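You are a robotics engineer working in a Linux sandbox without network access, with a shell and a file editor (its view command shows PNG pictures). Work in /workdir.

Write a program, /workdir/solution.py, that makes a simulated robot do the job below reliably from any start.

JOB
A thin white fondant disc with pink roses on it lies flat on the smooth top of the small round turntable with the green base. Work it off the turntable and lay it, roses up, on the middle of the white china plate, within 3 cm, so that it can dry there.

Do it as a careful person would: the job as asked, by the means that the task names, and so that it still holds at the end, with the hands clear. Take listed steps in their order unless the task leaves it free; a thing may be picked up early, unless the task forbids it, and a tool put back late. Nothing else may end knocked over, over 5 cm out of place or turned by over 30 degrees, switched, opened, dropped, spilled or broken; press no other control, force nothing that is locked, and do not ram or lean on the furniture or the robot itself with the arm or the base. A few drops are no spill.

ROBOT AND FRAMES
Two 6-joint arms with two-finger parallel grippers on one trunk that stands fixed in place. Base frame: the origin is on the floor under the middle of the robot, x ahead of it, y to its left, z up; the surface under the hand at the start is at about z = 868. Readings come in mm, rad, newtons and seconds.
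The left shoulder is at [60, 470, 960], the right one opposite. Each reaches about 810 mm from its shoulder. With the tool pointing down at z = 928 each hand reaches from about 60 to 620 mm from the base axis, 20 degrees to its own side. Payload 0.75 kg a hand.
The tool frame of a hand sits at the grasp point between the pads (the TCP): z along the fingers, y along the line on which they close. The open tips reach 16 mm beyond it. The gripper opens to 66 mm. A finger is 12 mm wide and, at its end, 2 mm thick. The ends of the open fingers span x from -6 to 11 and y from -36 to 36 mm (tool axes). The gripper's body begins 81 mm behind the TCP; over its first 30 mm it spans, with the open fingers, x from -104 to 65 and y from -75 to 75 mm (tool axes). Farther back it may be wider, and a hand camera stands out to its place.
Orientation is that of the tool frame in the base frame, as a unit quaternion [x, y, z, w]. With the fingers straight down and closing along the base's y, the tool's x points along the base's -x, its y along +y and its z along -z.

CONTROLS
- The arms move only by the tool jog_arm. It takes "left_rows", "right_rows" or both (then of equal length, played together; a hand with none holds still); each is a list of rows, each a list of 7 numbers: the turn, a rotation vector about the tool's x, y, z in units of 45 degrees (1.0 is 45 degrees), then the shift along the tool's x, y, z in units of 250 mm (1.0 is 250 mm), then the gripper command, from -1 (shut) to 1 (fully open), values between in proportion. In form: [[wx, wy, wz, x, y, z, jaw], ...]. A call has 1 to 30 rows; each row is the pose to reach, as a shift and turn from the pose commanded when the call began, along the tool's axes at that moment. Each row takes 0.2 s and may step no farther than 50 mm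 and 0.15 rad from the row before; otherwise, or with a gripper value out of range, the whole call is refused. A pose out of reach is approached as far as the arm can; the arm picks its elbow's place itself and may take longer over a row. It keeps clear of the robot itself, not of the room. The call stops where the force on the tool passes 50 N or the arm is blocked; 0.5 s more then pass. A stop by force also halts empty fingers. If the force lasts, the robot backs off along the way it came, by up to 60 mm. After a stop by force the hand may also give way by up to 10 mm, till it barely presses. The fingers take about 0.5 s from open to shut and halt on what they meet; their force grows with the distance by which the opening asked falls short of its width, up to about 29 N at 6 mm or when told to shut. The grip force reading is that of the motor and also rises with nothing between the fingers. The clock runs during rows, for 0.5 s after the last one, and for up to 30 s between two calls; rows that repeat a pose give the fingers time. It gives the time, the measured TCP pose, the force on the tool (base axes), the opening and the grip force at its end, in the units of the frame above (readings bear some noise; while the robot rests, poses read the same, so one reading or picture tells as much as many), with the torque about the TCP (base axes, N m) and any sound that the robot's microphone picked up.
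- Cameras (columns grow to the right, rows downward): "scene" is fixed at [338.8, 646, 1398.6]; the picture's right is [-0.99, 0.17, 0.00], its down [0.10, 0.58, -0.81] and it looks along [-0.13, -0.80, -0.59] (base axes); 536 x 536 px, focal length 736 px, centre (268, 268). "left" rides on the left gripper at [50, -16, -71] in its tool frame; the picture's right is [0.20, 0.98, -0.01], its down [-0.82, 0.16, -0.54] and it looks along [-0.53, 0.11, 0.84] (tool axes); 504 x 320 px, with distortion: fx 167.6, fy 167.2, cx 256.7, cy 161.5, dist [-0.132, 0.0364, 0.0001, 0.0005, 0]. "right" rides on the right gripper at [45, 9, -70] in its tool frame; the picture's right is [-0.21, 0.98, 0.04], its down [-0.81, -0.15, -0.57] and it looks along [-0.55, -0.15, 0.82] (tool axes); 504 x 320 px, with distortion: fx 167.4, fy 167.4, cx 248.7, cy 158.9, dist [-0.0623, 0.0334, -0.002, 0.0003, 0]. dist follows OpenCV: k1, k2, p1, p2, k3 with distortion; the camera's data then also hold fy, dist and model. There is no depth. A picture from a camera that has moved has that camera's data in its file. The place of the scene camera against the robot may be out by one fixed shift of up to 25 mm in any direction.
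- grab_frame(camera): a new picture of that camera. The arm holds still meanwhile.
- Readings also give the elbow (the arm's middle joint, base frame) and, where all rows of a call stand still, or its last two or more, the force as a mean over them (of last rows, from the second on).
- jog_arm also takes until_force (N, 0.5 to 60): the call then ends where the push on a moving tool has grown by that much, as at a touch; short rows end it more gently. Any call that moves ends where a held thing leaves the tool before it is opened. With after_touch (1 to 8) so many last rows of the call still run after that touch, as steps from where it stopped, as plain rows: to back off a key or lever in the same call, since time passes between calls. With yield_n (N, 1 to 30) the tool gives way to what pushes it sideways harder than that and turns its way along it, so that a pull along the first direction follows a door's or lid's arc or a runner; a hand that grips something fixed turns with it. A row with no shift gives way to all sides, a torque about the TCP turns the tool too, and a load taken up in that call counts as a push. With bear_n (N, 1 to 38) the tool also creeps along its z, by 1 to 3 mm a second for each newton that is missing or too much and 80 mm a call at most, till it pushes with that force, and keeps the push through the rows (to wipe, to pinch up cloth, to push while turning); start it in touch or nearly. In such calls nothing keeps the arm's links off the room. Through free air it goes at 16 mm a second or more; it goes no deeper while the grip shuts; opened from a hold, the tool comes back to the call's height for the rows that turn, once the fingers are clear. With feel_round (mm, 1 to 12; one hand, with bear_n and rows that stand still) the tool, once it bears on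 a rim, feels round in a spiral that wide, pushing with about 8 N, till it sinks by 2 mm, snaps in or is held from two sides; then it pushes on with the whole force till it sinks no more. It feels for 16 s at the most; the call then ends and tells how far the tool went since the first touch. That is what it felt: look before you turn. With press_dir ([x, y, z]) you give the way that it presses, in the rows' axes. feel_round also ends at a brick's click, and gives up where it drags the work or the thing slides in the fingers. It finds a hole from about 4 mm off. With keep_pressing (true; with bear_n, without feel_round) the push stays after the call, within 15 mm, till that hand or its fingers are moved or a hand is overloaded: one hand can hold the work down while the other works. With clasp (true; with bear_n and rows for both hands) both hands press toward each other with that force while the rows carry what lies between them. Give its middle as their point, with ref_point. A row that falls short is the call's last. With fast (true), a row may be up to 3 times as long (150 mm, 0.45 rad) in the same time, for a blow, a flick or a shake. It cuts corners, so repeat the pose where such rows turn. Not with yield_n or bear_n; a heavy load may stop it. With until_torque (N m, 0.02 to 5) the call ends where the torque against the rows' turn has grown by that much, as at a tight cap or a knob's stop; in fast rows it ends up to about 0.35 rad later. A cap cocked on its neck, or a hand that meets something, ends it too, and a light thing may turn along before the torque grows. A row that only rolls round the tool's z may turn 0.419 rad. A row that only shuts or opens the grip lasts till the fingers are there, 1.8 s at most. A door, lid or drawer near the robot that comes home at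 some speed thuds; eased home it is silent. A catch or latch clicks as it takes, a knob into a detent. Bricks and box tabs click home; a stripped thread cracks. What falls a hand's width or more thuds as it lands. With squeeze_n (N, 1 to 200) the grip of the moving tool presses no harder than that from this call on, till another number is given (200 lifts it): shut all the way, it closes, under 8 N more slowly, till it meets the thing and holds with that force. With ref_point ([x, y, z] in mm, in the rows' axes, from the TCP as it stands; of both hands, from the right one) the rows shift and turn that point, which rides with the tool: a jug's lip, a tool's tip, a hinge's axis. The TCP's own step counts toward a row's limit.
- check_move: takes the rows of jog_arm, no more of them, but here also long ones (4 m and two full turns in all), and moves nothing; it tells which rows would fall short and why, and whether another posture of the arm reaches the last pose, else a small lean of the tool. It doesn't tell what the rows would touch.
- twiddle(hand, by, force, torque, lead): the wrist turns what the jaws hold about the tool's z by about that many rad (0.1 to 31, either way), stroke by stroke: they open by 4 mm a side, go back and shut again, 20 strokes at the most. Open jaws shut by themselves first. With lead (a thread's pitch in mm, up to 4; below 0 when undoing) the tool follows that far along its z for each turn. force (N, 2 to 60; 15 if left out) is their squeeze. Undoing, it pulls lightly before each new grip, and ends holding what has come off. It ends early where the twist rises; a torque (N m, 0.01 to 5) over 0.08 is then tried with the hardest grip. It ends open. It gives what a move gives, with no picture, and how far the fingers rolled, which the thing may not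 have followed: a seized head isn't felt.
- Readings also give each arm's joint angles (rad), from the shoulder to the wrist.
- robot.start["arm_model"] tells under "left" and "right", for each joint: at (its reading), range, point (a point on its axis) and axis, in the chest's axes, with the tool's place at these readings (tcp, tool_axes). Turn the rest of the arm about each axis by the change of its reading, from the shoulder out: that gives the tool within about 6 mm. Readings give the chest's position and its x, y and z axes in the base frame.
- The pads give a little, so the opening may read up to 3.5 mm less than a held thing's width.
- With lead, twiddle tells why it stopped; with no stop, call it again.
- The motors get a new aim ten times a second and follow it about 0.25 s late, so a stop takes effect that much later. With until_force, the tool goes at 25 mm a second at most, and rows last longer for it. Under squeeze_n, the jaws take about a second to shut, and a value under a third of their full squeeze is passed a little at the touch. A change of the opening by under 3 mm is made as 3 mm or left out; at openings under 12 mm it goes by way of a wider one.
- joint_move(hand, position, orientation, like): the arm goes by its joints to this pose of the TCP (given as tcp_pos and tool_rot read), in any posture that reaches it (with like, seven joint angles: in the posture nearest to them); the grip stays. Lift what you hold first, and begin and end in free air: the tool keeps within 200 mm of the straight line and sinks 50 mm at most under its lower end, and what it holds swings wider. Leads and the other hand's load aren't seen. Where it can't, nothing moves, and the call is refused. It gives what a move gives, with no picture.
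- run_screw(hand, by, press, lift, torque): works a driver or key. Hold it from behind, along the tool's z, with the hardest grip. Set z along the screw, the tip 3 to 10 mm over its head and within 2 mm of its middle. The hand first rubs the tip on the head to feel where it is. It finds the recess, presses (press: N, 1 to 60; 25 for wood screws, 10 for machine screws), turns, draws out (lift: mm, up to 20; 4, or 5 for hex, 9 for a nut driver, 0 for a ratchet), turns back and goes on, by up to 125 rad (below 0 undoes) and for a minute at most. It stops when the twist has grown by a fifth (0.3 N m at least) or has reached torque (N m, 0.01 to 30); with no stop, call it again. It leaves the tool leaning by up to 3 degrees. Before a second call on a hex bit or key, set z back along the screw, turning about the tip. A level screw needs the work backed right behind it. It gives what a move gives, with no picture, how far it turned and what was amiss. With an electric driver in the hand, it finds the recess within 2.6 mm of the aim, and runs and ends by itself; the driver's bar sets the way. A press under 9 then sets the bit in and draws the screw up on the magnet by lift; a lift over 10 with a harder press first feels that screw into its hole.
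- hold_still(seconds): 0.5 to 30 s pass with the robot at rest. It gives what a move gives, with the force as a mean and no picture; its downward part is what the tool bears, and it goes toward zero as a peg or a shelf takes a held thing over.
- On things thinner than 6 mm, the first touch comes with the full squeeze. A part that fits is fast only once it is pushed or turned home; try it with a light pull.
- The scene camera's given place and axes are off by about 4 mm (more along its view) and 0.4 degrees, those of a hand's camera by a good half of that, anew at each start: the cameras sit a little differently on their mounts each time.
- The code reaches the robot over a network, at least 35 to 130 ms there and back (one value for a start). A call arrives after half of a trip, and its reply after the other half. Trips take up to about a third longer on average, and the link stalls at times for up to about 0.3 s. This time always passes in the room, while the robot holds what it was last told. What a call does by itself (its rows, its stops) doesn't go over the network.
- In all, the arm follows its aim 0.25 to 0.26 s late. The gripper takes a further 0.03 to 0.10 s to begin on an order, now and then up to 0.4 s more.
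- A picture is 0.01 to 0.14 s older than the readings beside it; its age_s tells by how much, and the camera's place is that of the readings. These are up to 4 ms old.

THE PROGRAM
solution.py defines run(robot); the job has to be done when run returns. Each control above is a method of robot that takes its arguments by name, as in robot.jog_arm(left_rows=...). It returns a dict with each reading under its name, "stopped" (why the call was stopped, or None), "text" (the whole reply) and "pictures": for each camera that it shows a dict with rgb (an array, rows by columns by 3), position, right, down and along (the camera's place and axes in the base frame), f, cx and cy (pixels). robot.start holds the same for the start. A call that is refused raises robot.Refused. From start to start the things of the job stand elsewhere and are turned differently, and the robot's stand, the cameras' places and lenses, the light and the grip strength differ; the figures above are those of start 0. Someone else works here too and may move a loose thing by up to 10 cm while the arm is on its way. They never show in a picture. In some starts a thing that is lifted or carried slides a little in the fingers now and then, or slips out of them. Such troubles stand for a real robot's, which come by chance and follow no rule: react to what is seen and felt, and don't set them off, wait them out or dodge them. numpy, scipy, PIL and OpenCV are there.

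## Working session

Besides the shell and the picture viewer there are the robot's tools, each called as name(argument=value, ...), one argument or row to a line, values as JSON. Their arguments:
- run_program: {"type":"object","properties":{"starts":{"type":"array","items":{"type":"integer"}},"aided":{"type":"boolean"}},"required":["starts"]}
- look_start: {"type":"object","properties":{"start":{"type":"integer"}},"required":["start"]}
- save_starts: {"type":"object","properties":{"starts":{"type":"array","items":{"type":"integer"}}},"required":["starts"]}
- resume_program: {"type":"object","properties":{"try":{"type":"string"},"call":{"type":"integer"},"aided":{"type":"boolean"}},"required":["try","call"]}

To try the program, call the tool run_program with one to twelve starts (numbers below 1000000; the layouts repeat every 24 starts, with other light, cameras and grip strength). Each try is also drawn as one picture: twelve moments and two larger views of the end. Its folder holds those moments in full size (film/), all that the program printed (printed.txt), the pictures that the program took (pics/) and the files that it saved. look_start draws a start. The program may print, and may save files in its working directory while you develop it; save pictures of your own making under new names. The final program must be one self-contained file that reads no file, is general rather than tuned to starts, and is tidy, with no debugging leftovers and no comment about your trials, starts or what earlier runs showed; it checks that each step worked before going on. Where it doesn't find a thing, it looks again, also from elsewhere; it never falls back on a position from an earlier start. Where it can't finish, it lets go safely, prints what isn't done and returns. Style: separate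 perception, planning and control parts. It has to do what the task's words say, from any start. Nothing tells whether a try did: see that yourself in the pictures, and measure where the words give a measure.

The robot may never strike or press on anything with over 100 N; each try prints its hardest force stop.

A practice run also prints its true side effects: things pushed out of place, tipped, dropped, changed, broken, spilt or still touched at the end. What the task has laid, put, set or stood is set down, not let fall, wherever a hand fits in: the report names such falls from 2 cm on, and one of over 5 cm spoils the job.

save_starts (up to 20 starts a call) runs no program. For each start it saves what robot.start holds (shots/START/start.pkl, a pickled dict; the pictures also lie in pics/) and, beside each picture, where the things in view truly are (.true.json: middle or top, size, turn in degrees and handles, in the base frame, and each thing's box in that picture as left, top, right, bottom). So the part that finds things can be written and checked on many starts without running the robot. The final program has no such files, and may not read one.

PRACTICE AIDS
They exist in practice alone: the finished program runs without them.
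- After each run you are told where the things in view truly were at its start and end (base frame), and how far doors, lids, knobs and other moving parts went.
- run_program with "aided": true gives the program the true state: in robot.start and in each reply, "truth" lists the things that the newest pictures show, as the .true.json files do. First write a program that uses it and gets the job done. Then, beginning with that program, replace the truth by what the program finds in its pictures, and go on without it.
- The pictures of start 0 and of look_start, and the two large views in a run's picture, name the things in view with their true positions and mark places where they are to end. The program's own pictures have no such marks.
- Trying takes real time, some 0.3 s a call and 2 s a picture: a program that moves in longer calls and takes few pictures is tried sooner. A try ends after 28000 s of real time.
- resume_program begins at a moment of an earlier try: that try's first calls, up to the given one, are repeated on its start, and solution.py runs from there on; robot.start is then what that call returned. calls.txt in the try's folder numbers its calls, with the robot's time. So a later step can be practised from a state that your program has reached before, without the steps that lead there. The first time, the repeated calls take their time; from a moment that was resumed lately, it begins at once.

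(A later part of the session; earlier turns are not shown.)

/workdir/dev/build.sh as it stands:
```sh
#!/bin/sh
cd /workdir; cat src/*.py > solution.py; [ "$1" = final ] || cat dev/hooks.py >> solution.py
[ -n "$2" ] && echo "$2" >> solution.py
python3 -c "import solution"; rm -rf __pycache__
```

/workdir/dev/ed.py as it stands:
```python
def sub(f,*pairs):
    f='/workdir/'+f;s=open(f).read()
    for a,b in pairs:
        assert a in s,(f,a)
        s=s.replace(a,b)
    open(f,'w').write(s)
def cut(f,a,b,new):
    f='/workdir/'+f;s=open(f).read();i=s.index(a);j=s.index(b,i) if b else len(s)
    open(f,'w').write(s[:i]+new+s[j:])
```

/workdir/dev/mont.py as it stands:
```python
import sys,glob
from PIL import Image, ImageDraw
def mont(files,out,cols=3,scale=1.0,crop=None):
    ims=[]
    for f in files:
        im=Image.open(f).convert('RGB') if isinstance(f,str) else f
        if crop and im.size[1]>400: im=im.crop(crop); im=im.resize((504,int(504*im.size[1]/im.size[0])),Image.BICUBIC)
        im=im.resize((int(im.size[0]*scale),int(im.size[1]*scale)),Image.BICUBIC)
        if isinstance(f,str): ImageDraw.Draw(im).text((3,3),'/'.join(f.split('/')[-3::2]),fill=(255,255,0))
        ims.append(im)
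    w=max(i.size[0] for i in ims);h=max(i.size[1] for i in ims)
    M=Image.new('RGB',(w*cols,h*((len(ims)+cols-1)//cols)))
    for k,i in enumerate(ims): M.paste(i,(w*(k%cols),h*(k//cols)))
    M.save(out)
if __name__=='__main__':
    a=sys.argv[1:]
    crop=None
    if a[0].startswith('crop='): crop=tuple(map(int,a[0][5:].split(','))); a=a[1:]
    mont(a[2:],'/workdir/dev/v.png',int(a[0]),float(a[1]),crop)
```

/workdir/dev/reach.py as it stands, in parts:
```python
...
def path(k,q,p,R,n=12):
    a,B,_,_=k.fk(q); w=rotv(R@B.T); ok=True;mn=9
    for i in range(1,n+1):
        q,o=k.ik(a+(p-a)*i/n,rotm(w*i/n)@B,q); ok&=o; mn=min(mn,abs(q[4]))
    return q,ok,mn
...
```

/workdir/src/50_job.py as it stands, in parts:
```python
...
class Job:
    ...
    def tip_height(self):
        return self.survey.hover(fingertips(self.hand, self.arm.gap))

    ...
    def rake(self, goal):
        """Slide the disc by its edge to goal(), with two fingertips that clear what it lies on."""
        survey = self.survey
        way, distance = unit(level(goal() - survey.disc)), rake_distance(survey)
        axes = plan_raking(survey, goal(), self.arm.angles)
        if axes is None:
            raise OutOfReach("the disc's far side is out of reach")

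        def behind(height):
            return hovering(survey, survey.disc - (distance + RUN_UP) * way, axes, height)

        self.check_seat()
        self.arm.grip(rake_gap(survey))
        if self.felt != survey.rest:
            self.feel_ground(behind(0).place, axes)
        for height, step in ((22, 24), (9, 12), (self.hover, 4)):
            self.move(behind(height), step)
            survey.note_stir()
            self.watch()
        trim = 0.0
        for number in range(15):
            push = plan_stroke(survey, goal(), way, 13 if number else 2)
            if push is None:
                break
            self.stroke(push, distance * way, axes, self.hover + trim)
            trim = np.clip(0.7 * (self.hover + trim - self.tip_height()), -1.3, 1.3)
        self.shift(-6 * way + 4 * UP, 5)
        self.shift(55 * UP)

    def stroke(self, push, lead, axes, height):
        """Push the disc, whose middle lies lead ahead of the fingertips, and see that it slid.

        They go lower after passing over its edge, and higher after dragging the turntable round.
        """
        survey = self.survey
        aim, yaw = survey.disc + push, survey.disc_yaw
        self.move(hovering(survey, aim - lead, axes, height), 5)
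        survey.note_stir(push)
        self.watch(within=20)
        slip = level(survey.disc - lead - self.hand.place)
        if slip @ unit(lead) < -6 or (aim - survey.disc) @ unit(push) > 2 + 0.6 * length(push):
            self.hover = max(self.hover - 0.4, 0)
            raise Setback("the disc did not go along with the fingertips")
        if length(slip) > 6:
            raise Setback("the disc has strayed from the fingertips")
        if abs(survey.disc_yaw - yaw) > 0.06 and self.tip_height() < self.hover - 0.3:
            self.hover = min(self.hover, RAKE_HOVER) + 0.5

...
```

run_program(
  starts=[314,338,362,319,321,316],
)

```text
start 314: the program ran to its end; ended at 124 s after 117 calls; force stops 0; side effects: none; picture: runs/026_start314/film.png
truly, at the start (base frame, mm): pink rose topper middle [437.0, -146.0, 890.0], turned 100.0 degrees; side plate middle [437.0, 140.0, 848.0], turned -73.0 degrees; turntable plate middle [434.0, -100.0, 882.0], turned to 0.0 degrees (shut 0.0, open 360.0); icing turntable middle [434.0, -100.0, 857.0], turned -84.0 degrees; washing-up liquid middle [514.0, -477.0, 948.0], turned 94.0 degrees; part-painted topper middle [614.0, 145.0, 841.0], turned -84.0 degrees; orange wash brush middle [641.0, -231.0, 842.0], turned -175.0 degrees; pink dusting brush middle [650.0, -273.0, 842.0], turned -179.0 degrees
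truly, at the end (base frame, mm): pink rose topper middle [439.0, 143.0, 847.0], turned 136.0 degrees; side plate middle [437.0, 140.0, 848.0], turned -73.0 degrees; turntable plate middle [434.0, -100.0, 882.0], turned to -13.2 degrees (shut 0.0, open 360.0); icing turntable middle [434.0, -100.0, 857.0], turned -84.0 degrees; part-painted topper middle [614.0, 145.0, 841.0], turned -84.0 degrees; purple paintbrush middle [636.0, 53.0, 842.0], turned -51.0 degrees; plain topper middle [675.0, 73.0, 841.0], turned -70.0 degrees; paint palette middle [649.0, 272.0, 846.0], turned -66.0 degrees; pink lid middle [750.0, 84.0, 871.0], turned -60.0 degrees; gel colour pot middle [750.0, 84.0, 856.0], turned -60.0 degrees; gold dust pan middle [702.0, -93.0, 845.0], turned -39.0 degrees; white lid middle [750.0, 157.0, 871.0], turned -130.0 degrees; gel colour pot middle [750.0, 157.0, 856.0], turned -130.0 degrees; blue lid middle [769.0, 241.0, 871.0], turned -78.0 degrees; gel colour pot middle [769.0, 241.0, 856.0], turned -78.0 degrees; green lid middle [808.0, 58.0, 871.0], turned -112.0 degrees
truly, parts that move: turntable plate turns from 0 (shut) to 360 (open) degrees: 0 at the start, -13.2 to 0.8 on the way, -13.2 at the end
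The disc lies on the middle of the plate.

start 338: the program ran to its end; ended at 139 s after 123 calls; force stops 0; side effects: none; picture: runs/026_start338/film.png
truly, at the start (base frame, mm): pink rose topper middle [437.0, -146.0, 890.0], turned 100.0 degrees; side plate middle [437.0, 141.0, 848.0], turned -73.0 degrees; turntable plate middle [434.0, -100.0, 882.0], turned to 0.0 degrees (shut 0.0, open 360.0); icing turntable middle [434.0, -100.0, 857.0], turned -84.0 degrees; part-painted topper middle [614.0, 145.0, 841.0], turned -84.0 degrees; green liner brush middle [632.0, -189.0, 842.0], turned -171.0 degrees; purple paintbrush middle [636.0, 53.0, 842.0], turned -51.0 degrees; orange wash brush middle [641.0, -231.0, 842.0], turned -175.0 degrees; paint palette middle [649.0, 273.0, 846.0], turned -66.0 degrees; plain topper middle [675.0, 73.0, 841.0], turned -70.0 degrees; washing-up liquid middle [514.0, -476.0, 948.0], turned 94.0 degrees; pink dusting brush middle [650.0, -272.0, 842.0], turned -179.0 degrees; gold dust pan middle [702.0, -93.0, 845.0], turned -39.0 degrees; fondant lump middle [561.0, 457.0, 849.0]
truly, at the end (base frame, mm): pink rose topper middle [438.0, 142.0, 847.0], turned 145.0 degrees; side plate middle [437.0, 141.0, 848.0], turned -73.0 degrees; turntable plate middle [434.0, -100.0, 882.0], turned to 2.3 degrees (shut 0.0, open 360.0); icing turntable middle [434.0, -100.0, 857.0], turned -84.0 degrees; part-painted topper middle [614.0, 145.0, 841.0], turned -84.0 degrees; purple paintbrush middle [636.0, 53.0, 842.0], turned -51.0 degrees; plain topper middle [675.0, 73.0, 841.0], turned -70.0 degrees; paint palette middle [649.0, 273.0, 846.0], turned -66.0 degrees; pink lid middle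 [749.0, 84.0, 871.0], turned -60.0 degrees; gel colour pot middle [749.0, 84.0, 856.0], turned -60.0 degrees; gold dust pan middle [702.0, -93.0, 845.0], turned -39.0 degrees; white lid middle [750.0, 157.0, 871.0], turned -130.0 degrees; green liner brush middle [632.0, -189.0, 842.0], turned -171.0 degrees; gel colour pot middle [750.0, 157.0, 856.0], turned -130.0 degrees; blue lid middle [769.0, 241.0, 871.0], turned -78.0 degrees; gel colour pot middle [769.0, 241.0, 856.0], turned -78.0 degrees
truly, parts that move: turntable plate turns from 0 (shut) to 360 (open) degrees: 0 at the start, 0 to 2.4 on the way, 2.3 at the end
The disc lies on the middle of the plate.

start 362: the program ran to its end; ended at 133 s after 117 calls; force stops 0; side effects: none; picture: runs/026_start362/film.png
truly, at the start (base frame, mm): pink rose topper middle [437.0, -146.0, 890.0], turned 100.0 degrees; side plate middle [437.0, 141.0, 848.0], turned -73.0 degrees; turntable plate middle [434.0, -100.0, 882.0], turned to 0.0 degrees (shut 0.0, open 360.0); icing turntable middle [434.0, -100.0, 857.0], turned -84.0 degrees; part-painted topper middle [614.0, 145.0, 841.0], turned -84.0 degrees; green liner brush middle [632.0, -189.0, 842.0], turned -171.0 degrees; purple paintbrush middle [636.0, 53.0, 842.0], turned -51.0 degrees; orange wash brush middle [641.0, -231.0, 842.0], turned -175.0 degrees; plain topper middle [675.0, 73.0, 841.0], turned -70.0 degrees; paint palette middle [649.0, 273.0, 846.0], turned -66.0 degrees; pink dusting brush middle [650.0, -272.0, 842.0], turned -179.0 degrees; washing-up liquid middle [514.0, -476.0, 948.0], turned 94.0 degrees; gold dust pan middle [702.0, -93.0, 845.0], turned -39.0 degrees; pink lid middle [749.0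, 84.0, 871.0], turned -60.0 degrees; white lid middle [750.0, 157.0, 871.0], turned -130.0 degrees; gel colour pot middle [749.0, 84.0, 856.0], turned -60.0 degrees
truly, at the end (base frame, mm): pink rose topper middle [438.0, 140.0, 846.0], turned 124.0 degrees; side plate middle [437.0, 141.0, 848.0], turned -73.0 degrees; turntable plate middle [434.0, -100.0, 882.0], turned to -2.8 degrees (shut 0.0, open 360.0); icing turntable middle [434.0, -100.0, 857.0], turned -84.0 degrees; part-painted topper middle [614.0, 145.0, 841.0], turned -84.0 degrees; purple paintbrush middle [636.0, 53.0, 842.0], turned -51.0 degrees; plain topper middle [675.0, 73.0, 841.0], turned -70.0 degrees; paint palette middle [649.0, 273.0, 846.0], turned -66.0 degrees; pink lid middle [749.0, 84.0, 871.0], turned -60.0 degrees; gel colour pot middle [749.0, 84.0, 856.0], turned -60.0 degrees; gold dust pan middle [702.0, -93.0, 845.0], turned -39.0 degrees; white lid middle [750.0, 157.0, 871.0], turned -130.0 degrees; gel colour pot middle [750.0, 157.0, 856.0], turned -130.0 degrees; blue lid middle [769.0, 241.0, 871.0], turned -78.0 degrees; gel colour pot middle [769.0, 241.0, 856.0], turned -78.0 degrees; green lid middle [808.0, 58.0, 871.0], turned -112.0 degrees
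truly, parts that move: turntable plate turns from 0 (shut) to 360 (open) degrees: 0 at the start, -2.9 to 0.7 on the way, -2.8 at the end
The disc lies on the middle of the plate.

start 319: the program ran to its end; ended at 93 s after 93 calls; force stops 0; side effects: none; picture: runs/026_start319/film.png
truly, at the start (base frame, mm): pink rose topper middle [423.0, -139.0, 904.0], turned -149.0 degrees; side plate middle [410.0, 112.0, 862.0], turned 110.0 degrees; turntable plate middle [409.0, -160.0, 896.0], turned to 0.0 degrees (shut 0.0, open 360.0); icing turntable middle [409.0, -160.0, 871.0], turned -89.0 degrees; washing-up liquid middle [548.0, -419.0, 963.0], turned 113.0 degrees; green liner brush middle [602.0, -265.0, 856.0], turned -176.0 degrees; orange wash brush middle [608.0, -307.0, 856.0], turned -180.0 degrees; pink dusting brush middle [615.0, -350.0, 855.0], turned 176.0 degrees; purple paintbrush middle [624.0, -21.0, 855.0], turned -55.0 degrees; part-painted topper middle [638.0, 52.0, 854.0], turned -39.0 degrees; gold dust pan middle [683.0, -140.0, 858.0], turned -112.0 degrees; fondant lump middle [579.0, 394.0, 862.0]; paint palette middle [689.0, 174.0, 859.0], turned -89.0 degrees; plain topper middle [696.0, -36.0, 854.0], turned -118.0 degrees; cupcake middle [574.0, -529.0, 881.0]
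truly, at the end (base frame, mm): pink rose topper middle [413.0, 112.0, 860.0], turned -113.0 degrees; side plate middle [410.0, 112.0, 862.0], turned 110.0 degrees; turntable plate middle [409.0, -160.0, 896.0], turned to 5.5 degrees (shut 0.0, open 360.0); icing turntable middle [409.0, -160.0, 871.0], turned -89.0 degrees; part-painted topper middle [638.0, 52.0, 854.0], turned -39.0 degrees; purple paintbrush middle [624.0, -21.0, 855.0], turned -55.0 degrees; paint palette middle [689.0, 174.0, 859.0], turned -89.0 degrees; plain topper middle [696.0, -36.0, 854.0], turned -118.0 degrees; pink lid middle [732.0, 40.0, 885.0], turned -121.0 degrees; gel colour pot middle [732.0, 40.0, 870.0], turned -121.0 degrees; gold dust pan middle [683.0, -140.0, 858.0], turned -112.0 degrees; fondant lump middle [579.0, 394.0, 862.0]; green liner brush middle [602.0, -265.0, 856.0], turned -176.0 degrees; stick dish middle [692.0, 335.0, 856.0], turned -37.0 degrees; orange wash brush middle [608.0, -307.0, 856.0], turned -180.0 degrees; white lid middle [809.0, 74.0, 885.0], turned -75.0 degrees
truly, parts that move: turntable plate turns from 0 (shut) to 360 (open) degrees: 0 at the start, 0 to 6.6 on the way, 5.5 at the end
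The disc lies on the middle of the plate.

start 321: the program ran to its end; ended at 120 s after 117 calls; force stops 0; side effects: none; picture: runs/026_start321/film.png
truly, at the start (base frame, mm): pink rose topper middle [367.0, -111.0, 918.0], turned -61.0 degrees; side plate middle [414.0, 166.0, 879.0], turned 19.0 degrees; turntable plate middle [382.0, -81.0, 911.0], turned to 0.0 degrees (shut 0.0, open 360.0); icing turntable middle [382.0, -81.0, 887.0], turned -93.0 degrees; green liner brush middle [590.0, -217.0, 873.0], turned 180.0 degrees; orange wash brush middle [593.0, -266.0, 873.0], turned 176.0 degrees; part-painted topper middle [620.0, 172.0, 871.0], turned -82.0 degrees; pink dusting brush middle [596.0, -315.0, 873.0], turned 172.0 degrees; purple paintbrush middle [637.0, 56.0, 873.0], turned -60.0 degrees; washing-up liquid middle [591.0, 399.0, 983.0], turned -75.0 degrees; gold dust pan middle [704.0, -138.0, 875.0], turned -140.0 degrees; plain topper middle [705.0, 111.0, 871.0], turned -78.0 degrees
truly, at the end (base frame, mm): pink rose topper middle [422.0, 173.0, 877.0], turned -39.0 degrees; side plate middle [414.0, 166.0, 879.0], turned 19.0 degrees; turntable plate middle [382.0, -81.0, 911.0], turned to -6.2 degrees (shut 0.0, open 360.0); icing turntable middle [382.0, -81.0, 887.0], turned -93.0 degrees; part-painted topper middle [620.0, 172.0, 871.0], turned -82.0 degrees; purple paintbrush middle [637.0, 56.0, 873.0], turned -60.0 degrees; plain topper middle [705.0, 111.0, 871.0], turned -78.0 degrees; washing-up liquid middle [591.0, 399.0, 983.0], turned -75.0 degrees; green liner brush middle [590.0, -217.0, 873.0], turned 180.0 degrees; paint palette middle [736.0, 267.0, 876.0], turned -90.0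 degrees; gold dust pan middle [704.0, -138.0, 875.0], turned -140.0 degrees; pink lid middle [799.0, 111.0, 903.0], turned -90.0 degrees; gel colour pot middle [799.0, 111.0, 887.0], turned -90.0 degrees
truly, parts that move: turntable plate turns from 0 (shut) to 360 (open) degrees: 0 at the start, -6.4 to 0.1 on the way, -6.2 at the end
The disc lies on the middle of the plate.

start 316: the program ran to its end; ended at 99 s after 84 calls; force stops 0; side effects: none; picture: runs/026_start316/film.png
truly, at the start (base frame, mm): pink rose topper middle [403.0, -96.0, 1011.0], turned -86.0 degrees; side plate middle [384.0, 175.0, 965.0], turned -31.0 degrees; turntable plate middle [421.0, -76.0, 1003.0], turned to -0.0 degrees (shut 0.0, open 360.0); icing turntable middle [421.0, -76.0, 975.0], turned -93.0 degrees; green liner brush middle [629.0, -213.0, 958.0], turned 180.0 degrees; washing-up liquid middle [537.0, 432.0, 1078.0], turned 56.0 degrees; part-painted topper middle [642.0, 190.0, 956.0], turned -110.0 degrees; orange wash brush middle [632.0, -261.0, 958.0], turned 176.0 degrees; purple paintbrush middle [676.0, 61.0, 958.0], turned -60.0 degrees
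truly, at the end (base frame, mm): pink rose topper middle [384.0, 176.0, 963.0], turned -46.0 degrees; side plate middle [384.0, 175.0, 965.0], turned -31.0 degrees; turntable plate middle [421.0, -76.0, 1003.0], turned to -12.0 degrees (shut 0.0, open 360.0); icing turntable middle [421.0, -76.0, 975.0], turned -93.0 degrees; part-painted topper middle [642.0, 190.0, 956.0], turned -110.0 degrees; purple paintbrush middle [676.0, 61.0, 958.0], turned -60.0 degrees; washing-up liquid middle [537.0, 432.0, 1078.0], turned 56.0 degrees; plain topper middle [755.0, 119.0, 956.0], turned -124.0 degrees; green liner brush middle [629.0, -213.0, 958.0], turned 180.0 degrees
truly, parts that move: turntable plate turns from 0 (shut) to 360 (open) degrees: -0 at the start, -12.1 to 1.2 on the way, -12 at the end
The disc lies on the middle of the plate.
```

```bash
cd /workdir && grep -E "stroke" runs/026_start314/out.txt | cut -c1-80 | tail -12; python3 - <<'E'
import sys; sys.path.insert(0,'dev')
from ed import *
sub('src/50_job.py',
('''            self.stroke(push, distance * way, axes, self.hover + trim)
            trim = np.clip(0.7 * (self.hover + trim - self.tip_height()), -1.3, 1.3)
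''','''            height = self.hover + trim
            self.stroke(push, distance * way, axes, height)
            trim = np.clip(0.7 * (height - self.tip_height()), -1.3, 1.3)
'''),('RAKE_HOVER) + 0.5','RAKE_HOVER) + 0.6'))
E
dev/build.sh final; cp -r src /tmp/src_027; wc -l solution.py; grep -c "hooks\|pickle\|truth" solution.py; md5sum solution.py
```

```text
 61 move rake/stroke    [28.7  1.1  2.5] err [ 0.1 -0.6 -0.6] gap 29.0
 63 look stroke/watch   dt  top d [-5.4  0.1] oh-37.5 tip0.9 corr [ 0.1 -0.2 -0.
 64 move rake/stroke    [15.2  1.   3.8] err [-0.6 -0.  -1.3] gap 29.0
 66 look stroke/watch   dt  top d [-18.7  -0.3] oh-24.2 tip0.8 corr [ 0.5 -0.3 -
 67 move rake/stroke    [1.9 0.8 4.3] err [-0.4  0.6 -0.3] gap 29.0
 69 look stroke/watch   dpt top d [-31.5   0.1] oh-11.5 tip2.9 corr [ 0.3 -0.5 -
 70 move rake/stroke    [-10.8   0.7   3.3] err [-0.6  0.3 -0.6] gap 29.0
 72 look stroke/watch   dpt top d [-44.7  -0.6] oh1.7 tip1.7 corr [ 0.3 -0.2 -0.
 73 move rake/stroke    [-24.    0.5   3.4] err [ 0.1 -0.4 -0.6] gap 29.0
 75 look stroke/watch   dpt top d [-56.7  -1.2] oh13.7 tip1.6 corr [ 0.7 -0.  -0
 76 move rake/stroke    [-29.    0.3   3.5] err [-0.7  0.3 -0.7] gap 29.0
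 78 look stroke/watch   dt  top d [-63.4  -0.8] oh20.4 tip2.0 corr [-0.2 -0.1  0
1703 solution.py
0
53e391f4f9286983063f8c58dc12a31e  solution.py
```

run_program(
  starts=[4800,4825,4850,4875,4900,4925,4950,4975,5000,5025,5050,5075],
)

```text
start 4800: the program ran to its end; ended at 89 s after 81 calls; force stops 0; side effects: none; picture: runs/027_start4800/film.png
truly, at the start (base frame, mm): pink rose topper middle [360.0, -76.0, 917.0], turned -70.0 degrees; side plate middle [335.0, 161.0, 878.0], turned 1.0 degrees; turntable plate middle [398.0, -83.0, 909.0], turned to 0.0 degrees (shut 0.0, open 360.0); icing turntable middle [398.0, -83.0, 885.0], turned -89.0 degrees; part-painted topper middle [584.0, 205.0, 870.0], turned -86.0 degrees; washing-up liquid middle [440.0, 533.0, 981.0], turned -157.0 degrees; green liner brush middle [615.0, -203.0, 872.0], turned -176.0 degrees; purple paintbrush middle [642.0, 73.0, 872.0], turned -56.0 degrees; orange wash brush middle [622.0, -251.0, 872.0], turned -180.0 degrees
truly, at the end (base frame, mm): pink rose topper middle [339.0, 162.0, 876.0], turned -17.0 degrees; side plate middle [335.0, 161.0, 878.0], turned 1.0 degrees; turntable plate middle [398.0, -83.0, 909.0], turned to 7.7 degrees (shut 0.0, open 360.0); icing turntable middle [398.0, -83.0, 885.0], turned -89.0 degrees; part-painted topper middle [584.0, 205.0, 870.0], turned -86.0 degrees; purple paintbrush middle [642.0, 73.0, 872.0], turned -56.0 degrees; washing-up liquid middle [440.0, 533.0, 981.0], turned -157.0 degrees; plain topper middle [705.0, 91.0, 870.0], turned -47.0 degrees; green liner brush middle [615.0, -203.0, 872.0], turned -176.0 degrees
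truly, parts that move: turntable plate turns from 0 (shut) to 360 (open) degrees: 0 at the start, 0 to 8.2 on the way, 7.7 at the end
The disc lies on the middle of the plate.

start 4825: the program ran to its end; ended at 107 s after 105 calls; force stops 0; side effects: none; picture: runs/027_start4825/film.png
truly, at the start (base frame, mm): pink rose topper middle [403.0, -144.0, 930.0], turned -166.0 degrees; side plate middle [322.0, 71.0, 884.0], turned 164.0 degrees; turntable plate middle [364.0, -151.0, 922.0], turned to 0.0 degrees (shut 0.0, open 360.0); icing turntable middle [364.0, -151.0, 895.0], turned -92.0 degrees; part-painted topper middle [563.0, 113.0, 877.0], turned -73.0 degrees; green liner brush middle [572.0, -283.0, 879.0], turned -179.0 degrees; orange wash brush middle [576.0, -332.0, 878.0], turned 177.0 degrees; pink dusting brush middle [580.0, -381.0, 878.0], turned 173.0 degrees; purple paintbrush middle [616.0, -10.0, 878.0], turned -59.0 degrees; plain topper middle [673.0, 28.0, 877.0], turned -106.0 degrees; gold dust pan middle [704.0, -218.0, 881.0], turned -62.0 degrees; paint palette middle [696.0, 196.0, 882.0], turned -107.0 degrees; red lid middle [765.0, -260.0, 908.0], turned -105.0 degrees
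truly, at the end (base frame, mm): pink rose topper middle [323.0, 67.0, 883.0], turned -166.0 degrees; side plate middle [322.0, 71.0, 884.0], turned 164.0 degrees; turntable plate middle [364.0, -151.0, 922.0], turned to -1.8 degrees (shut 0.0, open 360.0); icing turntable middle [364.0, -151.0, 895.0], turned -92.0 degrees; part-painted topper middle [563.0, 113.0, 877.0], turned -73.0 degrees; purple paintbrush middle [616.0, -10.0, 878.0], turned -59.0 degrees; plain topper middle [673.0, 28.0, 877.0], turned -106.0 degrees
truly, parts that move: turntable plate turns from 0 (shut) to 360 (open) degrees: 0 at the start, -4 to 0 on the way, -1.8 at the end
The disc lies on the middle of the plate.

start 4850: the program ran to its end; ended at 128 s after 117 calls; force stops 0; side effects: none; picture: runs/027_start4850/film.png
truly, at the start (base frame, mm): pink rose topper middle [437.0, -146.0, 890.0], turned 100.0 degrees; side plate middle [437.0, 140.0, 848.0], turned -73.0 degrees; turntable plate middle [434.0, -100.0, 882.0], turned to 0.0 degrees (shut 0.0, open 360.0); icing turntable middle [434.0, -100.0, 857.0], turned -84.0 degrees; part-painted topper middle [614.0, 145.0, 841.0], turned -84.0 degrees; purple paintbrush middle [636.0, 53.0, 842.0], turned -51.0 degrees; green liner brush middle [631.0, -189.0, 842.0], turned -171.0 degrees; orange wash brush middle [641.0, -231.0, 842.0], turned -175.0 degrees; paint palette middle [649.0, 272.0, 846.0], turned -66.0 degrees; plain topper middle [675.0, 73.0, 841.0], turned -70.0 degrees; washing-up liquid middle [514.0, -477.0, 948.0], turned 94.0 degrees; pink dusting brush middle [650.0, -273.0, 842.0], turned -179.0 degrees; fondant lump middle [561.0, 457.0, 849.0]; gold dust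 pan middle [702.0, -93.0, 845.0], turned -39.0 degrees; white lid middle [750.0, 157.0, 871.0], turned -130.0 degrees; pink lid middle [750.0, 84.0, 871.0], turned -60.0 degrees
truly, at the end (base frame, mm): pink rose topper middle [442.0, 145.0, 846.0], turned 136.0 degrees; side plate middle [437.0, 140.0, 848.0], turned -73.0 degrees; turntable plate middle [434.0, -100.0, 882.0], turned to -16.6 degrees (shut 0.0, open 360.0); icing turntable middle [434.0, -100.0, 857.0], turned -84.0 degrees; part-painted topper middle [614.0, 145.0, 841.0], turned -84.0 degrees; purple paintbrush middle [636.0, 53.0, 842.0], turned -51.0 degrees; plain topper middle [675.0, 73.0, 841.0], turned -70.0 degrees; paint palette middle [649.0, 272.0, 846.0], turned -66.0 degrees; pink lid middle [750.0, 84.0, 871.0], turned -60.0 degrees; gel colour pot middle [750.0, 84.0, 856.0], turned -60.0 degrees; gold dust pan middle [702.0, -93.0, 845.0], turned -39.0 degrees; white lid middle [750.0, 157.0, 871.0], turned -130.0 degrees; green liner brush middle [631.0, -189.0, 842.0], turned -171.0 degrees; gel colour pot middle [750.0, 157.0, 856.0], turned -130.0 degrees; blue lid middle [769.0, 241.0, 871.0], turned -78.0 degrees; gel colour pot middle [769.0, 241.0, 856.0], turned -78.0 degrees
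truly, parts that move: turntable plate turns from 0 (shut) to 360 (open) degrees: 0 at the start, -16.6 to 0 on the way, -16.6 at the end
The disc lies on the middle of the plate.

start 4875: the program ran to its end; ended at 115 s after 88 calls; force stops 0; side effects: none; picture: runs/027_start4875/film.png
truly, at the start (base frame, mm): pink rose topper middle [374.0, -92.0, 811.0], turned -38.0 degrees; side plate middle [334.0, 138.0, 775.0], turned -3.0 degrees; turntable plate middle [383.0, -69.0, 804.0], turned to -0.0 degrees (shut 0.0, open 360.0); icing turntable middle [383.0, -69.0, 783.0], turned -94.0 degrees; part-painted topper middle [571.0, 167.0, 768.0], turned -124.0 degrees; washing-up liquid middle [427.0, 546.0, 866.0], turned -133.0 degrees; paint palette middle [656.0, 233.0, 773.0], turned -109.0 degrees; green liner brush middle [565.0, -191.0, 770.0], turned 179.0 degrees; purple paintbrush middle [609.0, 49.0, 770.0], turned -60.0 degrees; orange wash brush middle [567.0, -233.0, 770.0], turned 175.0 degrees; plain topper middle [676.0, 79.0, 768.0], turned -108.0 degrees; pink dusting brush middle [570.0, -277.0, 770.0], turned 171.0 degrees
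truly, at the end (base frame, mm): pink rose topper middle [343.0, 150.0, 774.0], turned -37.0 degrees; side plate middle [334.0, 138.0, 775.0], turned -3.0 degrees; turntable plate middle [383.0, -69.0, 804.0], turned to 3.4 degrees (shut 0.0, open 360.0); icing turntable middle [383.0, -69.0, 783.0], turned -94.0 degrees; part-painted topper middle [571.0, 167.0, 768.0], turned -124.0 degrees; purple paintbrush middle [609.0, 49.0, 770.0], turned -60.0 degrees; plain topper middle [676.0, 79.0, 768.0], turned -108.0 degrees; green liner brush middle [565.0, -191.0, 770.0], turned 179.0 degrees; paint palette middle [656.0, 233.0, 773.0], turned -109.0 degrees; washing-up liquid middle [427.0, 546.0, 866.0], turned -133.0 degrees; orange wash brush middle [567.0, -233.0, 770.0], turned 175.0 degrees; gold dust pan middle [696.0, -34.0, 773.0], turned -41.0 degrees
truly, parts that move: turntable plate turns from 0 (shut) to 360 (open) degrees: -0 at the start, -0 to 6.4 on the way, 3.4 at the end
The disc lies on the middle of the plate.

start 4900: the program ran to its end; ended at 110 s after 96 calls; force stops 0; side effects: none; picture: runs/027_start4900/film.png
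truly, at the start (base frame, mm): pink rose topper middle [403.0, -96.0, 1011.0], turned -86.0 degrees; side plate middle [384.0, 175.0, 965.0], turned -31.0 degrees; turntable plate middle [421.0, -76.0, 1003.0], turned to -0.0 degrees (shut 0.0, open 360.0); cupcake middle [574.0, -606.0, 987.0]; icing turntable middle [421.0, -76.0, 975.0], turned -93.0 degrees; cupcake middle [574.0, -509.0, 987.0]; washing-up liquid middle [537.0, 432.0, 1078.0], turned 56.0 degrees; cake board middle [625.0, -560.0, 956.0], turned -90.0 degrees; part-painted topper middle [642.0, 190.0, 956.0], turned -110.0 degrees; cupcake middle [676.0, -512.0, 987.0]
truly, at the end (base frame, mm): pink rose topper middle [386.0, 180.0, 963.0], turned -46.0 degrees; side plate middle [384.0, 175.0, 965.0], turned -31.0 degrees; turntable plate middle [421.0, -76.0, 1003.0], turned to -12.6 degrees (shut 0.0, open 360.0); icing turntable middle [421.0, -76.0, 975.0], turned -93.0 degrees; part-painted topper middle [642.0, 190.0, 956.0], turned -110.0 degrees; purple paintbrush middle [676.0, 61.0, 958.0], turned -60.0 degrees; washing-up liquid middle [537.0, 432.0, 1078.0], turned 56.0 degrees; plain topper middle [755.0, 119.0, 956.0], turned -124.0 degrees; green liner brush middle [629.0, -213.0, 958.0], turned 180.0 degrees
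truly, parts that move: turntable plate turns from 0 (shut) to 360 (open) degrees: -0 at the start, -12.8 to 2.3 on the way, -12.6 at the end
The disc lies on the middle of the plate.

start 4925: the program ran to its end; ended at 124 s after 118 calls; force stops 0; side effects: none; picture: runs/027_start4925/film.png
truly, at the start (base frame, mm): pink rose topper middle [525.0, -65.0, 979.0], turned -157.0 degrees; side plate middle [480.0, 136.0, 934.0], turned 107.0 degrees; cupcake middle [649.0, -603.0, 955.0]; turntable plate middle [504.0, -92.0, 971.0], turned to 0.0 degrees (shut 0.0, open 360.0); washing-up liquid middle [655.0, 256.0, 1043.0], turned -82.0 degrees; cupcake middle [649.0, -510.0, 955.0]; icing turntable middle [504.0, -92.0, 943.0], turned -94.0 degrees; cake board middle [698.0, -559.0, 925.0], turned -91.0 degrees
truly, at the end (base frame, mm): pink rose topper middle [483.0, 136.0, 932.0], turned -122.0 degrees; side plate middle [480.0, 136.0, 934.0], turned 107.0 degrees; turntable plate middle [504.0, -92.0, 971.0], turned to 4.7 degrees (shut 0.0, open 360.0); icing turntable middle [504.0, -92.0, 943.0], turned -94.0 degrees; washing-up liquid middle [655.0, 256.0, 1043.0], turned -82.0 degrees; part-painted topper middle [728.0, 157.0, 925.0], turned -78.0 degrees; purple paintbrush middle [751.0, 39.0, 927.0], turned -60.0 degrees; plain topper middle [808.0, 92.0, 925.0], turned -139.0 degrees; green liner brush middle [704.0, -224.0, 927.0], turned 179.0 degrees; paint palette middle [825.0, 256.0, 931.0], turned -84.0 degrees; orange wash brush middle [707.0, -271.0, 927.0], turned 175.0 degrees; gold dust pan middle [858.0, -61.0, 930.0], turned -46.0 degrees
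truly, parts that move: turntable plate turns from 0 (shut) to 360 (open) degrees: 0 at the start, 0 to 9.8 on the way, 4.7 at the end
The disc lies on the middle of the plate.

start 4950: the program ran to its end; ended at 91 s after 87 calls; force stops 0; side effects: none; picture: runs/027_start4950/film.png
truly, at the start (base frame, mm): pink rose topper middle [396.0, -127.0, 987.0], turned 166.0 degrees; side plate middle [385.0, 96.0, 942.0], turned 93.0 degrees; turntable plate middle [417.0, -146.0, 979.0], turned to 0.0 degrees (shut 0.0, open 360.0); icing turntable middle [417.0, -146.0, 951.0], turned -91.0 degrees; washing-up liquid middle [598.0, 324.0, 1053.0], turned 116.0 degrees; part-painted topper middle [619.0, 110.0, 933.0], turned -103.0 degrees; green liner brush middle [623.0, -270.0, 935.0], turned -178.0 degrees; purple paintbrush middle [659.0, -3.0, 935.0], turned -58.0 degrees
truly, at the end (base frame, mm): pink rose topper middle [388.0, 98.0, 940.0], turned -158.0 degrees; side plate middle [385.0, 96.0, 942.0], turned 93.0 degrees; turntable plate middle [417.0, -146.0, 979.0], turned to 15.1 degrees (shut 0.0, open 360.0); icing turntable middle [417.0, -146.0, 951.0], turned -91.0 degrees; part-painted topper middle [619.0, 110.0, 933.0], turned -103.0 degrees; purple paintbrush middle [659.0, -3.0, 935.0], turned -58.0 degrees; washing-up liquid middle [598.0, 324.0, 1053.0], turned 116.0 degrees; plain topper middle [729.0, 34.0, 933.0], turned -84.0 degrees; green liner brush middle [623.0, -270.0, 935.0], turned -178.0 degrees
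truly, parts that move: turntable plate turns from 0 (shut) to 360 (open) degrees: 0 at the start, -0.1 to 15.1 on the way, 15.1 at the end
The disc lies on the middle of the plate.

start 4975: the program ran to its end; ended at 198 s after 198 calls; force stops 0; side effects: topper was dropped, not set down; picture: runs/027_start4975/film.png
truly, at the start (base frame, mm): pink rose topper middle [423.0, -139.0, 904.0], turned -149.0 degrees; side plate middle [410.0, 112.0, 862.0], turned 110.0 degrees; turntable plate middle [409.0, -160.0, 896.0], turned to 0.0 degrees (shut 0.0, open 360.0); icing turntable middle [409.0, -160.0, 871.0], turned -89.0 degrees; green liner brush middle [602.0, -265.0, 856.0], turned -176.0 degrees; washing-up liquid middle [548.0, -419.0, 963.0], turned 113.0 degrees; orange wash brush middle [608.0, -307.0, 856.0], turned -180.0 degrees; purple paintbrush middle [624.0, -21.0, 855.0], turned -55.0 degrees; pink dusting brush middle [615.0, -350.0, 855.0], turned 176.0 degrees; gold dust pan middle [683.0, -140.0, 858.0], turned -112.0 degrees
truly, at the end (base frame, mm): pink rose topper middle [336.0, -27.0, 854.0], turned -135.0 degrees; side plate middle [410.0, 112.0, 862.0], turned 110.0 degrees; turntable plate middle [409.0, -160.0, 896.0], turned to 3.2 degrees (shut 0.0, open 360.0); icing turntable middle [409.0, -160.0, 871.0], turned -89.0 degrees; washing-up liquid middle [548.0, -419.0, 963.0], turned 113.0 degrees
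truly, parts that move: turntable plate turns from 0 (shut) to 360 (open) degrees: 0 at the start, 0 to 4.2 on the way, 3.2 at the end
Setback: the right arm met something
Setback: the disc lies on the table
Setback: the disc lies on the table
Setback: the disc lies on the table
Setback: the disc lies on the table
Setback: the disc lies on the table
Setback: the disc lies on the table
Setback: the disc lies on the table
Setback: the disc lies on the table
Setback: the disc lies on the table
Setback: the disc lies on the table
Setback: the disc lies on the table
Setback: the disc lies on the table
Setback: the disc lies on the table
Setback: the disc lies on the table
Setback: the disc lies on the table
Setback: the disc lies on the table
Setback: the disc lies on the table
Setback: the disc lies on the table
Not done: the disc is not on the middle of the plate

start 5000: the program ran to its end; ended at 122 s after 113 calls; force stops 0; side effects: none; picture: runs/027_start5000/film.png
truly, at the start (base frame, mm): pink rose topper middle [429.0, 368.0, 1016.0], turned -71.0 degrees; side plate middle [456.0, 674.0, 972.0], turned -73.0 degrees; turntable plate middle [444.0, 349.0, 1008.0], turned to 0.0 degrees (shut 0.0, open 360.0); icing turntable middle [444.0, 349.0, 981.0], turned -87.0 degrees; washing-up liquid middle [622.0, 392.0, 1086.0], turned -28.0 degrees
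truly, at the end (base frame, mm): pink rose topper middle [461.0, 674.0, 970.0], turned -77.0 degrees; side plate middle [456.0, 674.0, 972.0], turned -73.0 degrees; part-painted topper middle [630.0, 635.0, 963.0], turned -60.0 degrees; turntable plate middle [444.0, 349.0, 1008.0], turned to -7.3 degrees (shut 0.0, open 360.0); icing turntable middle [444.0, 349.0, 981.0], turned -87.0 degrees; purple paintbrush middle [679.0, 512.0, 965.0], turned -53.0 degrees; washing-up liquid middle [622.0, 392.0, 1086.0], turned -28.0 degrees; fondant lump middle [614.0, 973.0, 972.0]; paint palette middle [773.0, 704.0, 969.0], turned -62.0 degrees; plain topper middle [751.0, 535.0, 963.0], turned -51.0 degrees
truly, parts that move: turntable plate turns from 0 (shut) to 360 (open) degrees: 0 at the start, -7.3 to 0.1 on the way, -7.3 at the end
The disc lies on the middle of the plate.

start 5025: the program ran to its end; ended at 148 s after 147 calls; force stops 0; side effects: none; picture: runs/027_start5025/film.png
truly, at the start (base frame, mm): pink rose topper middle [367.0, -111.0, 918.0], turned -61.0 degrees; side plate middle [414.0, 166.0, 879.0], turned 19.0 degrees; turntable plate middle [382.0, -81.0, 911.0], turned to 0.0 degrees (shut 0.0, open 360.0); icing turntable middle [382.0, -81.0, 887.0], turned -93.0 degrees; green liner brush middle [590.0, -217.0, 873.0], turned 180.0 degrees; orange wash brush middle [593.0, -266.0, 873.0], turned 176.0 degrees; pink dusting brush middle [596.0, -315.0, 873.0], turned 172.0 degrees; part-painted topper middle [620.0, 172.0, 871.0], turned -82.0 degrees; washing-up liquid middle [591.0, 399.0, 983.0], turned -75.0 degrees; purple paintbrush middle [637.0, 56.0, 873.0], turned -60.0 degrees; gold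 dust pan middle [704.0, -138.0, 875.0], turned -140.0 degrees; plain topper middle [705.0, 111.0, 871.0], turned -78.0 degrees
truly, at the end (base frame, mm): pink rose topper middle [417.0, 163.0, 877.0], turned -33.0 degrees; side plate middle [414.0, 166.0, 879.0], turned 19.0 degrees; turntable plate middle [382.0, -81.0, 911.0], turned to -2.0 degrees (shut 0.0, open 360.0); icing turntable middle [382.0, -81.0, 887.0], turned -93.0 degrees; part-painted topper middle [620.0, 172.0, 871.0], turned -82.0 degrees; purple paintbrush middle [637.0, 56.0, 873.0], turned -60.0 degrees; plain topper middle [705.0, 111.0, 871.0], turned -78.0 degrees; washing-up liquid middle [591.0, 399.0, 983.0], turned -75.0 degrees; paint palette middle [736.0, 267.0, 876.0], turned -90.0 degrees; gold dust pan middle [704.0, -138.0, 875.0], turned -140.0 degrees; pink lid middle [799.0, 111.0, 903.0], turned -90.0 degrees; gel colour pot middle [799.0, 111.0, 887.0], turned -90.0 degrees; green lid middle [809.0, 24.0, 903.0], turned -94.0 degrees
truly, parts that move: turntable plate turns from 0 (shut) to 360 (open) degrees: 0 at the start, -2 to 3.3 on the way, -2 at the end
The disc lies on the middle of the plate.

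start 5050: the program ran to its end; ended at 113 s after 114 calls; force stops 0; side effects: none; picture: runs/027_start5050/film.png
truly, at the start (base frame, mm): pink rose topper middle [416.0, 428.0, 1046.0], turned 117.0 degrees; side plate middle [385.0, 667.0, 1002.0], turned -117.0 degrees; turntable plate middle [394.0, 397.0, 1038.0], turned to 0.0 degrees (shut 0.0, open 360.0); icing turntable middle [394.0, 397.0, 1011.0], turned -86.0 degrees; washing-up liquid middle [606.0, 370.0, 1120.0], turned 71.0 degrees; purple paintbrush middle [631.0, 563.0, 995.0], turned -53.0 degrees; green liner brush middle [616.0, 286.0, 995.0], turned -173.0 degrees; part-painted topper middle [578.0, 683.0, 993.0], turned -100.0 degrees; orange wash brush middle [625.0, 238.0, 995.0], turned -177.0 degrees; plain topper middle [687.0, 573.0, 993.0], turned -36.0 degrees
truly, at the end (base frame, mm): pink rose topper middle [388.0, 666.0, 1000.0], turned 104.0 degrees; side plate middle [385.0, 667.0, 1002.0], turned -117.0 degrees; part-painted topper middle [578.0, 683.0, 993.0], turned -100.0 degrees; turntable plate middle [394.0, 397.0, 1038.0], turned to 0.9 degrees (shut 0.0, open 360.0); icing turntable middle [394.0, 397.0, 1011.0], turned -86.0 degrees; purple paintbrush middle [631.0, 563.0, 995.0], turned -53.0 degrees; paint palette middle [660.0, 811.0, 999.0], turned -60.0 degrees; plain topper middle [687.0, 573.0, 993.0], turned -36.0 degrees; washing-up liquid middle [606.0, 370.0, 1120.0], turned 71.0 degrees; fondant lump middle [562.0, 1029.0, 1002.0]
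truly, parts that move: turntable plate turns from 0 (shut) to 360 (open) degrees: 0 at the start, 0 to 1.3 on the way, 0.9 at the end
The disc lies on the middle of the plate.

start 5075: the program ran to its end; ended at 115 s after 111 calls; force stops 0; side effects: none; picture: runs/027_start5075/film.png
truly, at the start (base frame, mm): pink rose topper middle [475.0, -79.0, 823.0], turned 1.0 degrees; side plate middle [427.0, 159.0, 788.0], turned 19.0 degrees; turntable plate middle [501.0, -48.0, 816.0], turned to 0.0 degrees (shut 0.0, open 360.0); icing turntable middle [501.0, -48.0, 795.0], turned -84.0 degrees; part-painted topper middle [623.0, 205.0, 781.0], turned -122.0 degrees; washing-up liquid middle [679.0, -50.0, 880.0], turned -121.0 degrees; green liner brush middle [702.0, -136.0, 782.0], turned -171.0 degrees; purple paintbrush middle [703.0, 109.0, 782.0], turned -50.0 degrees; orange wash brush middle [712.0, -178.0, 782.0], turned -175.0 degrees; paint palette middle [729.0, 303.0, 785.0], turned -75.0 degrees; pink dusting brush middle [722.0, -220.0, 783.0], turned -179.0 degrees; plain topper middle [760.0, 123.0, 781.0], turned -125.0 degrees
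truly, at the end (base frame, mm): pink rose topper middle [427.0, 160.0, 786.0], turned 11.0 degrees; side plate middle [427.0, 159.0, 788.0], turned 19.0 degrees; turntable plate middle [501.0, -48.0, 816.0], turned to -23.1 degrees (shut 0.0, open 360.0); icing turntable middle [501.0, -48.0, 795.0], turned -84.0 degrees; part-painted topper middle [623.0, 205.0, 781.0], turned -122.0 degrees; washing-up liquid middle [679.0, -50.0, 880.0], turned -121.0 degrees; purple paintbrush middle [703.0, 109.0, 782.0], turned -50.0 degrees; plain topper middle [760.0, 123.0, 781.0], turned -125.0 degrees; green liner brush middle [702.0, -136.0, 782.0], turned -171.0 degrees; paint palette middle [729.0, 303.0, 785.0], turned -75.0 degrees; gold dust pan middle [808.0, 41.0, 784.0], turned -81.0 degrees; orange wash brush middle [712.0, -178.0, 782.0], turned -175.0 degrees; pink lid middle [821.0, 201.0, 809.0], turned -71.0 degrees; gel colour pot middle [821.0, 201.0, 795.0], turned -71.0 degrees
truly, parts that move: turntable plate turns from 0 (shut) to 360 (open) degrees: 0 at the start, -24.2 to 0.2 on the way, -23.1 at the end
Setback: the disc has strayed from the fingertips
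The disc lies on the middle of the plate.
```

```bash
cd /workdir && ls runs/027_start4975 runs/027_start4975/pics | head -20; grep -v grab_frame runs/027_start4975/calls.txt | cut -c1-260 | sed -n 25,48p; cat runs/027_start4975/printed.txt | head -5
```

```text
runs/027_start4975:
calls.txt
film
film.png
pics
printed.txt
solution.py

runs/027_start4975/pics:
000_left.json
000_left.png
000_right.json
000_right.png
000_scene.json
000_scene.png
001_scene.json
001_scene.png
003_scene.json
003_scene.png
004_right.json
64 56.4 s jog_arm
67 58.8 s jog_arm
70 61.1 s jog_arm
73 63.1 s jog_arm
76 64.8 s jog_arm
79 66.8 s jog_arm
80 68.4 s jog_arm
83 75.4 s jog_arm
84 76.6 s jog_arm
87 78.9 s jog_arm
90 81.4 s jog_arm
93 84.2 s jog_arm
96 87.3 s jog_arm
97 90.8 s jog_arm
98 92.4 s jog_arm
101 96.7 s jog_arm
102 97.8 s jog_arm
103 103.9 s jog_arm
105 105.2 s jog_arm
106 106.2 s jog_arm
108 109.5 s jog_arm
110 111.3 s jog_arm
112 114.7 s jog_arm
114 118.0 s jog_arm
Setback: the right arm met something
Setback: the disc lies on the table
Setback: the disc lies on the table
Setback: the disc lies on the table
Setback: the disc lies on the table
```

View /workdir/runs/027_start4975/film.png

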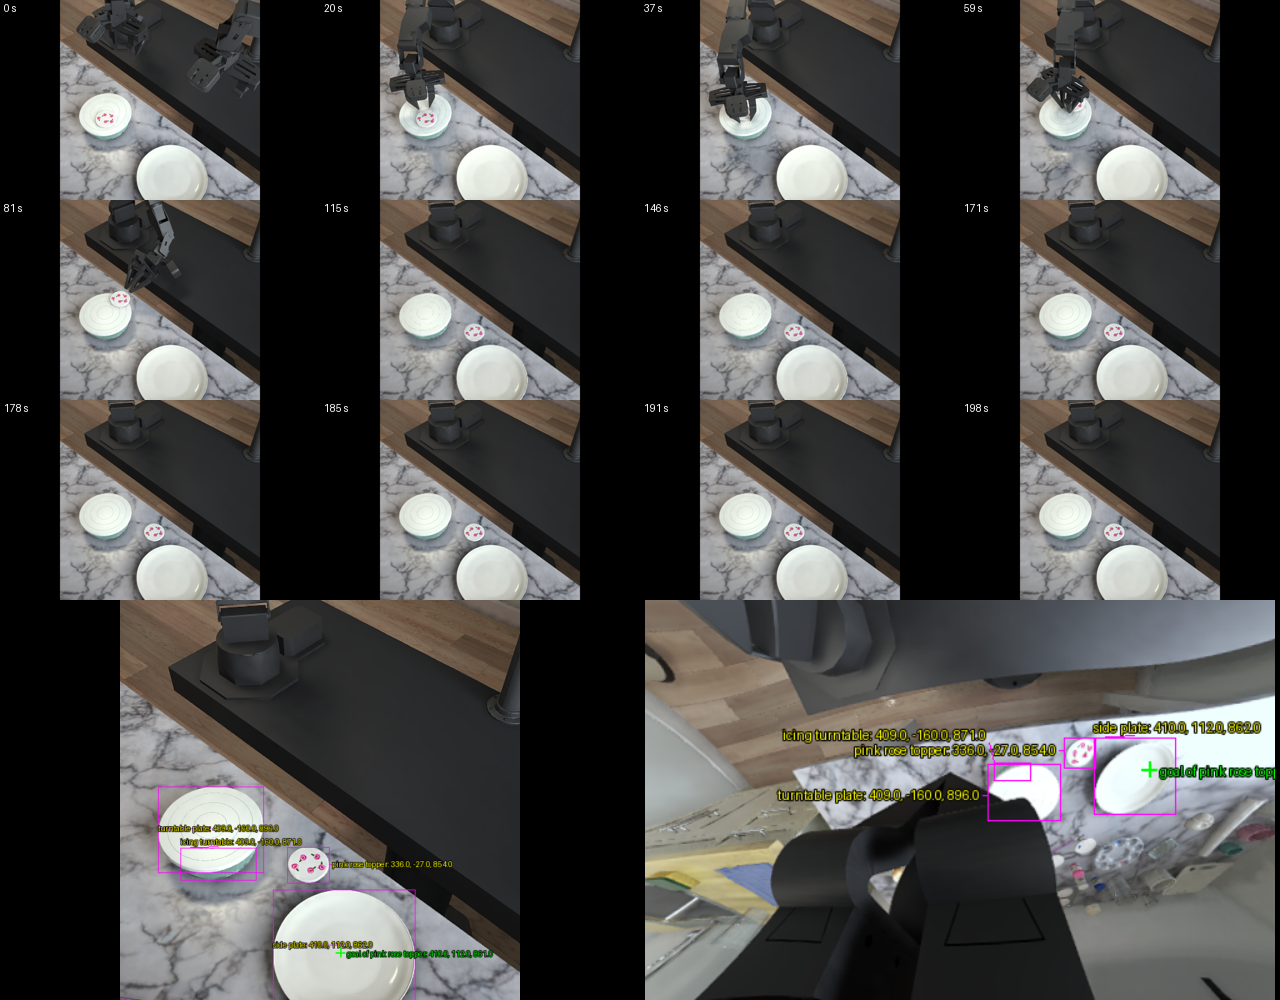

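```bash
cd /workdir && cp solution.py /tmp/final_027.py && cat > solution.py <<'E'
def run(robot):
    print(robot.start["stopped"])
    print(robot.start["text"][:1500])
E
cd dev; python3 mont.py 2 1.3 ../runs/027_start4975/pics/099_scene.png ../runs/027_start4975/pics/100_right.png
```

```text
Traceback (most recent call last):
  File "/workdir/dev/mont.py", line 19, in <module>
    mont(a[2:],'/workdir/dev/v.png',int(a[0]),float(a[1]),crop)
    ~~~~^^^^^^^^^^^^^^^^^^^^^^^^^^^^^^^^^^^^^^^^^^^^^^^^^^^^^^^
  File "/workdir/dev/mont.py", line 6, in mont
    im=Image.open(f).convert('RGB') if isinstance(f,str) else f
       ~~~~~~~~~~^^^
FileNotFoundError: [Errno 2] No such file or directory: '../runs/027_start4975/pics/099_scene.png'
```

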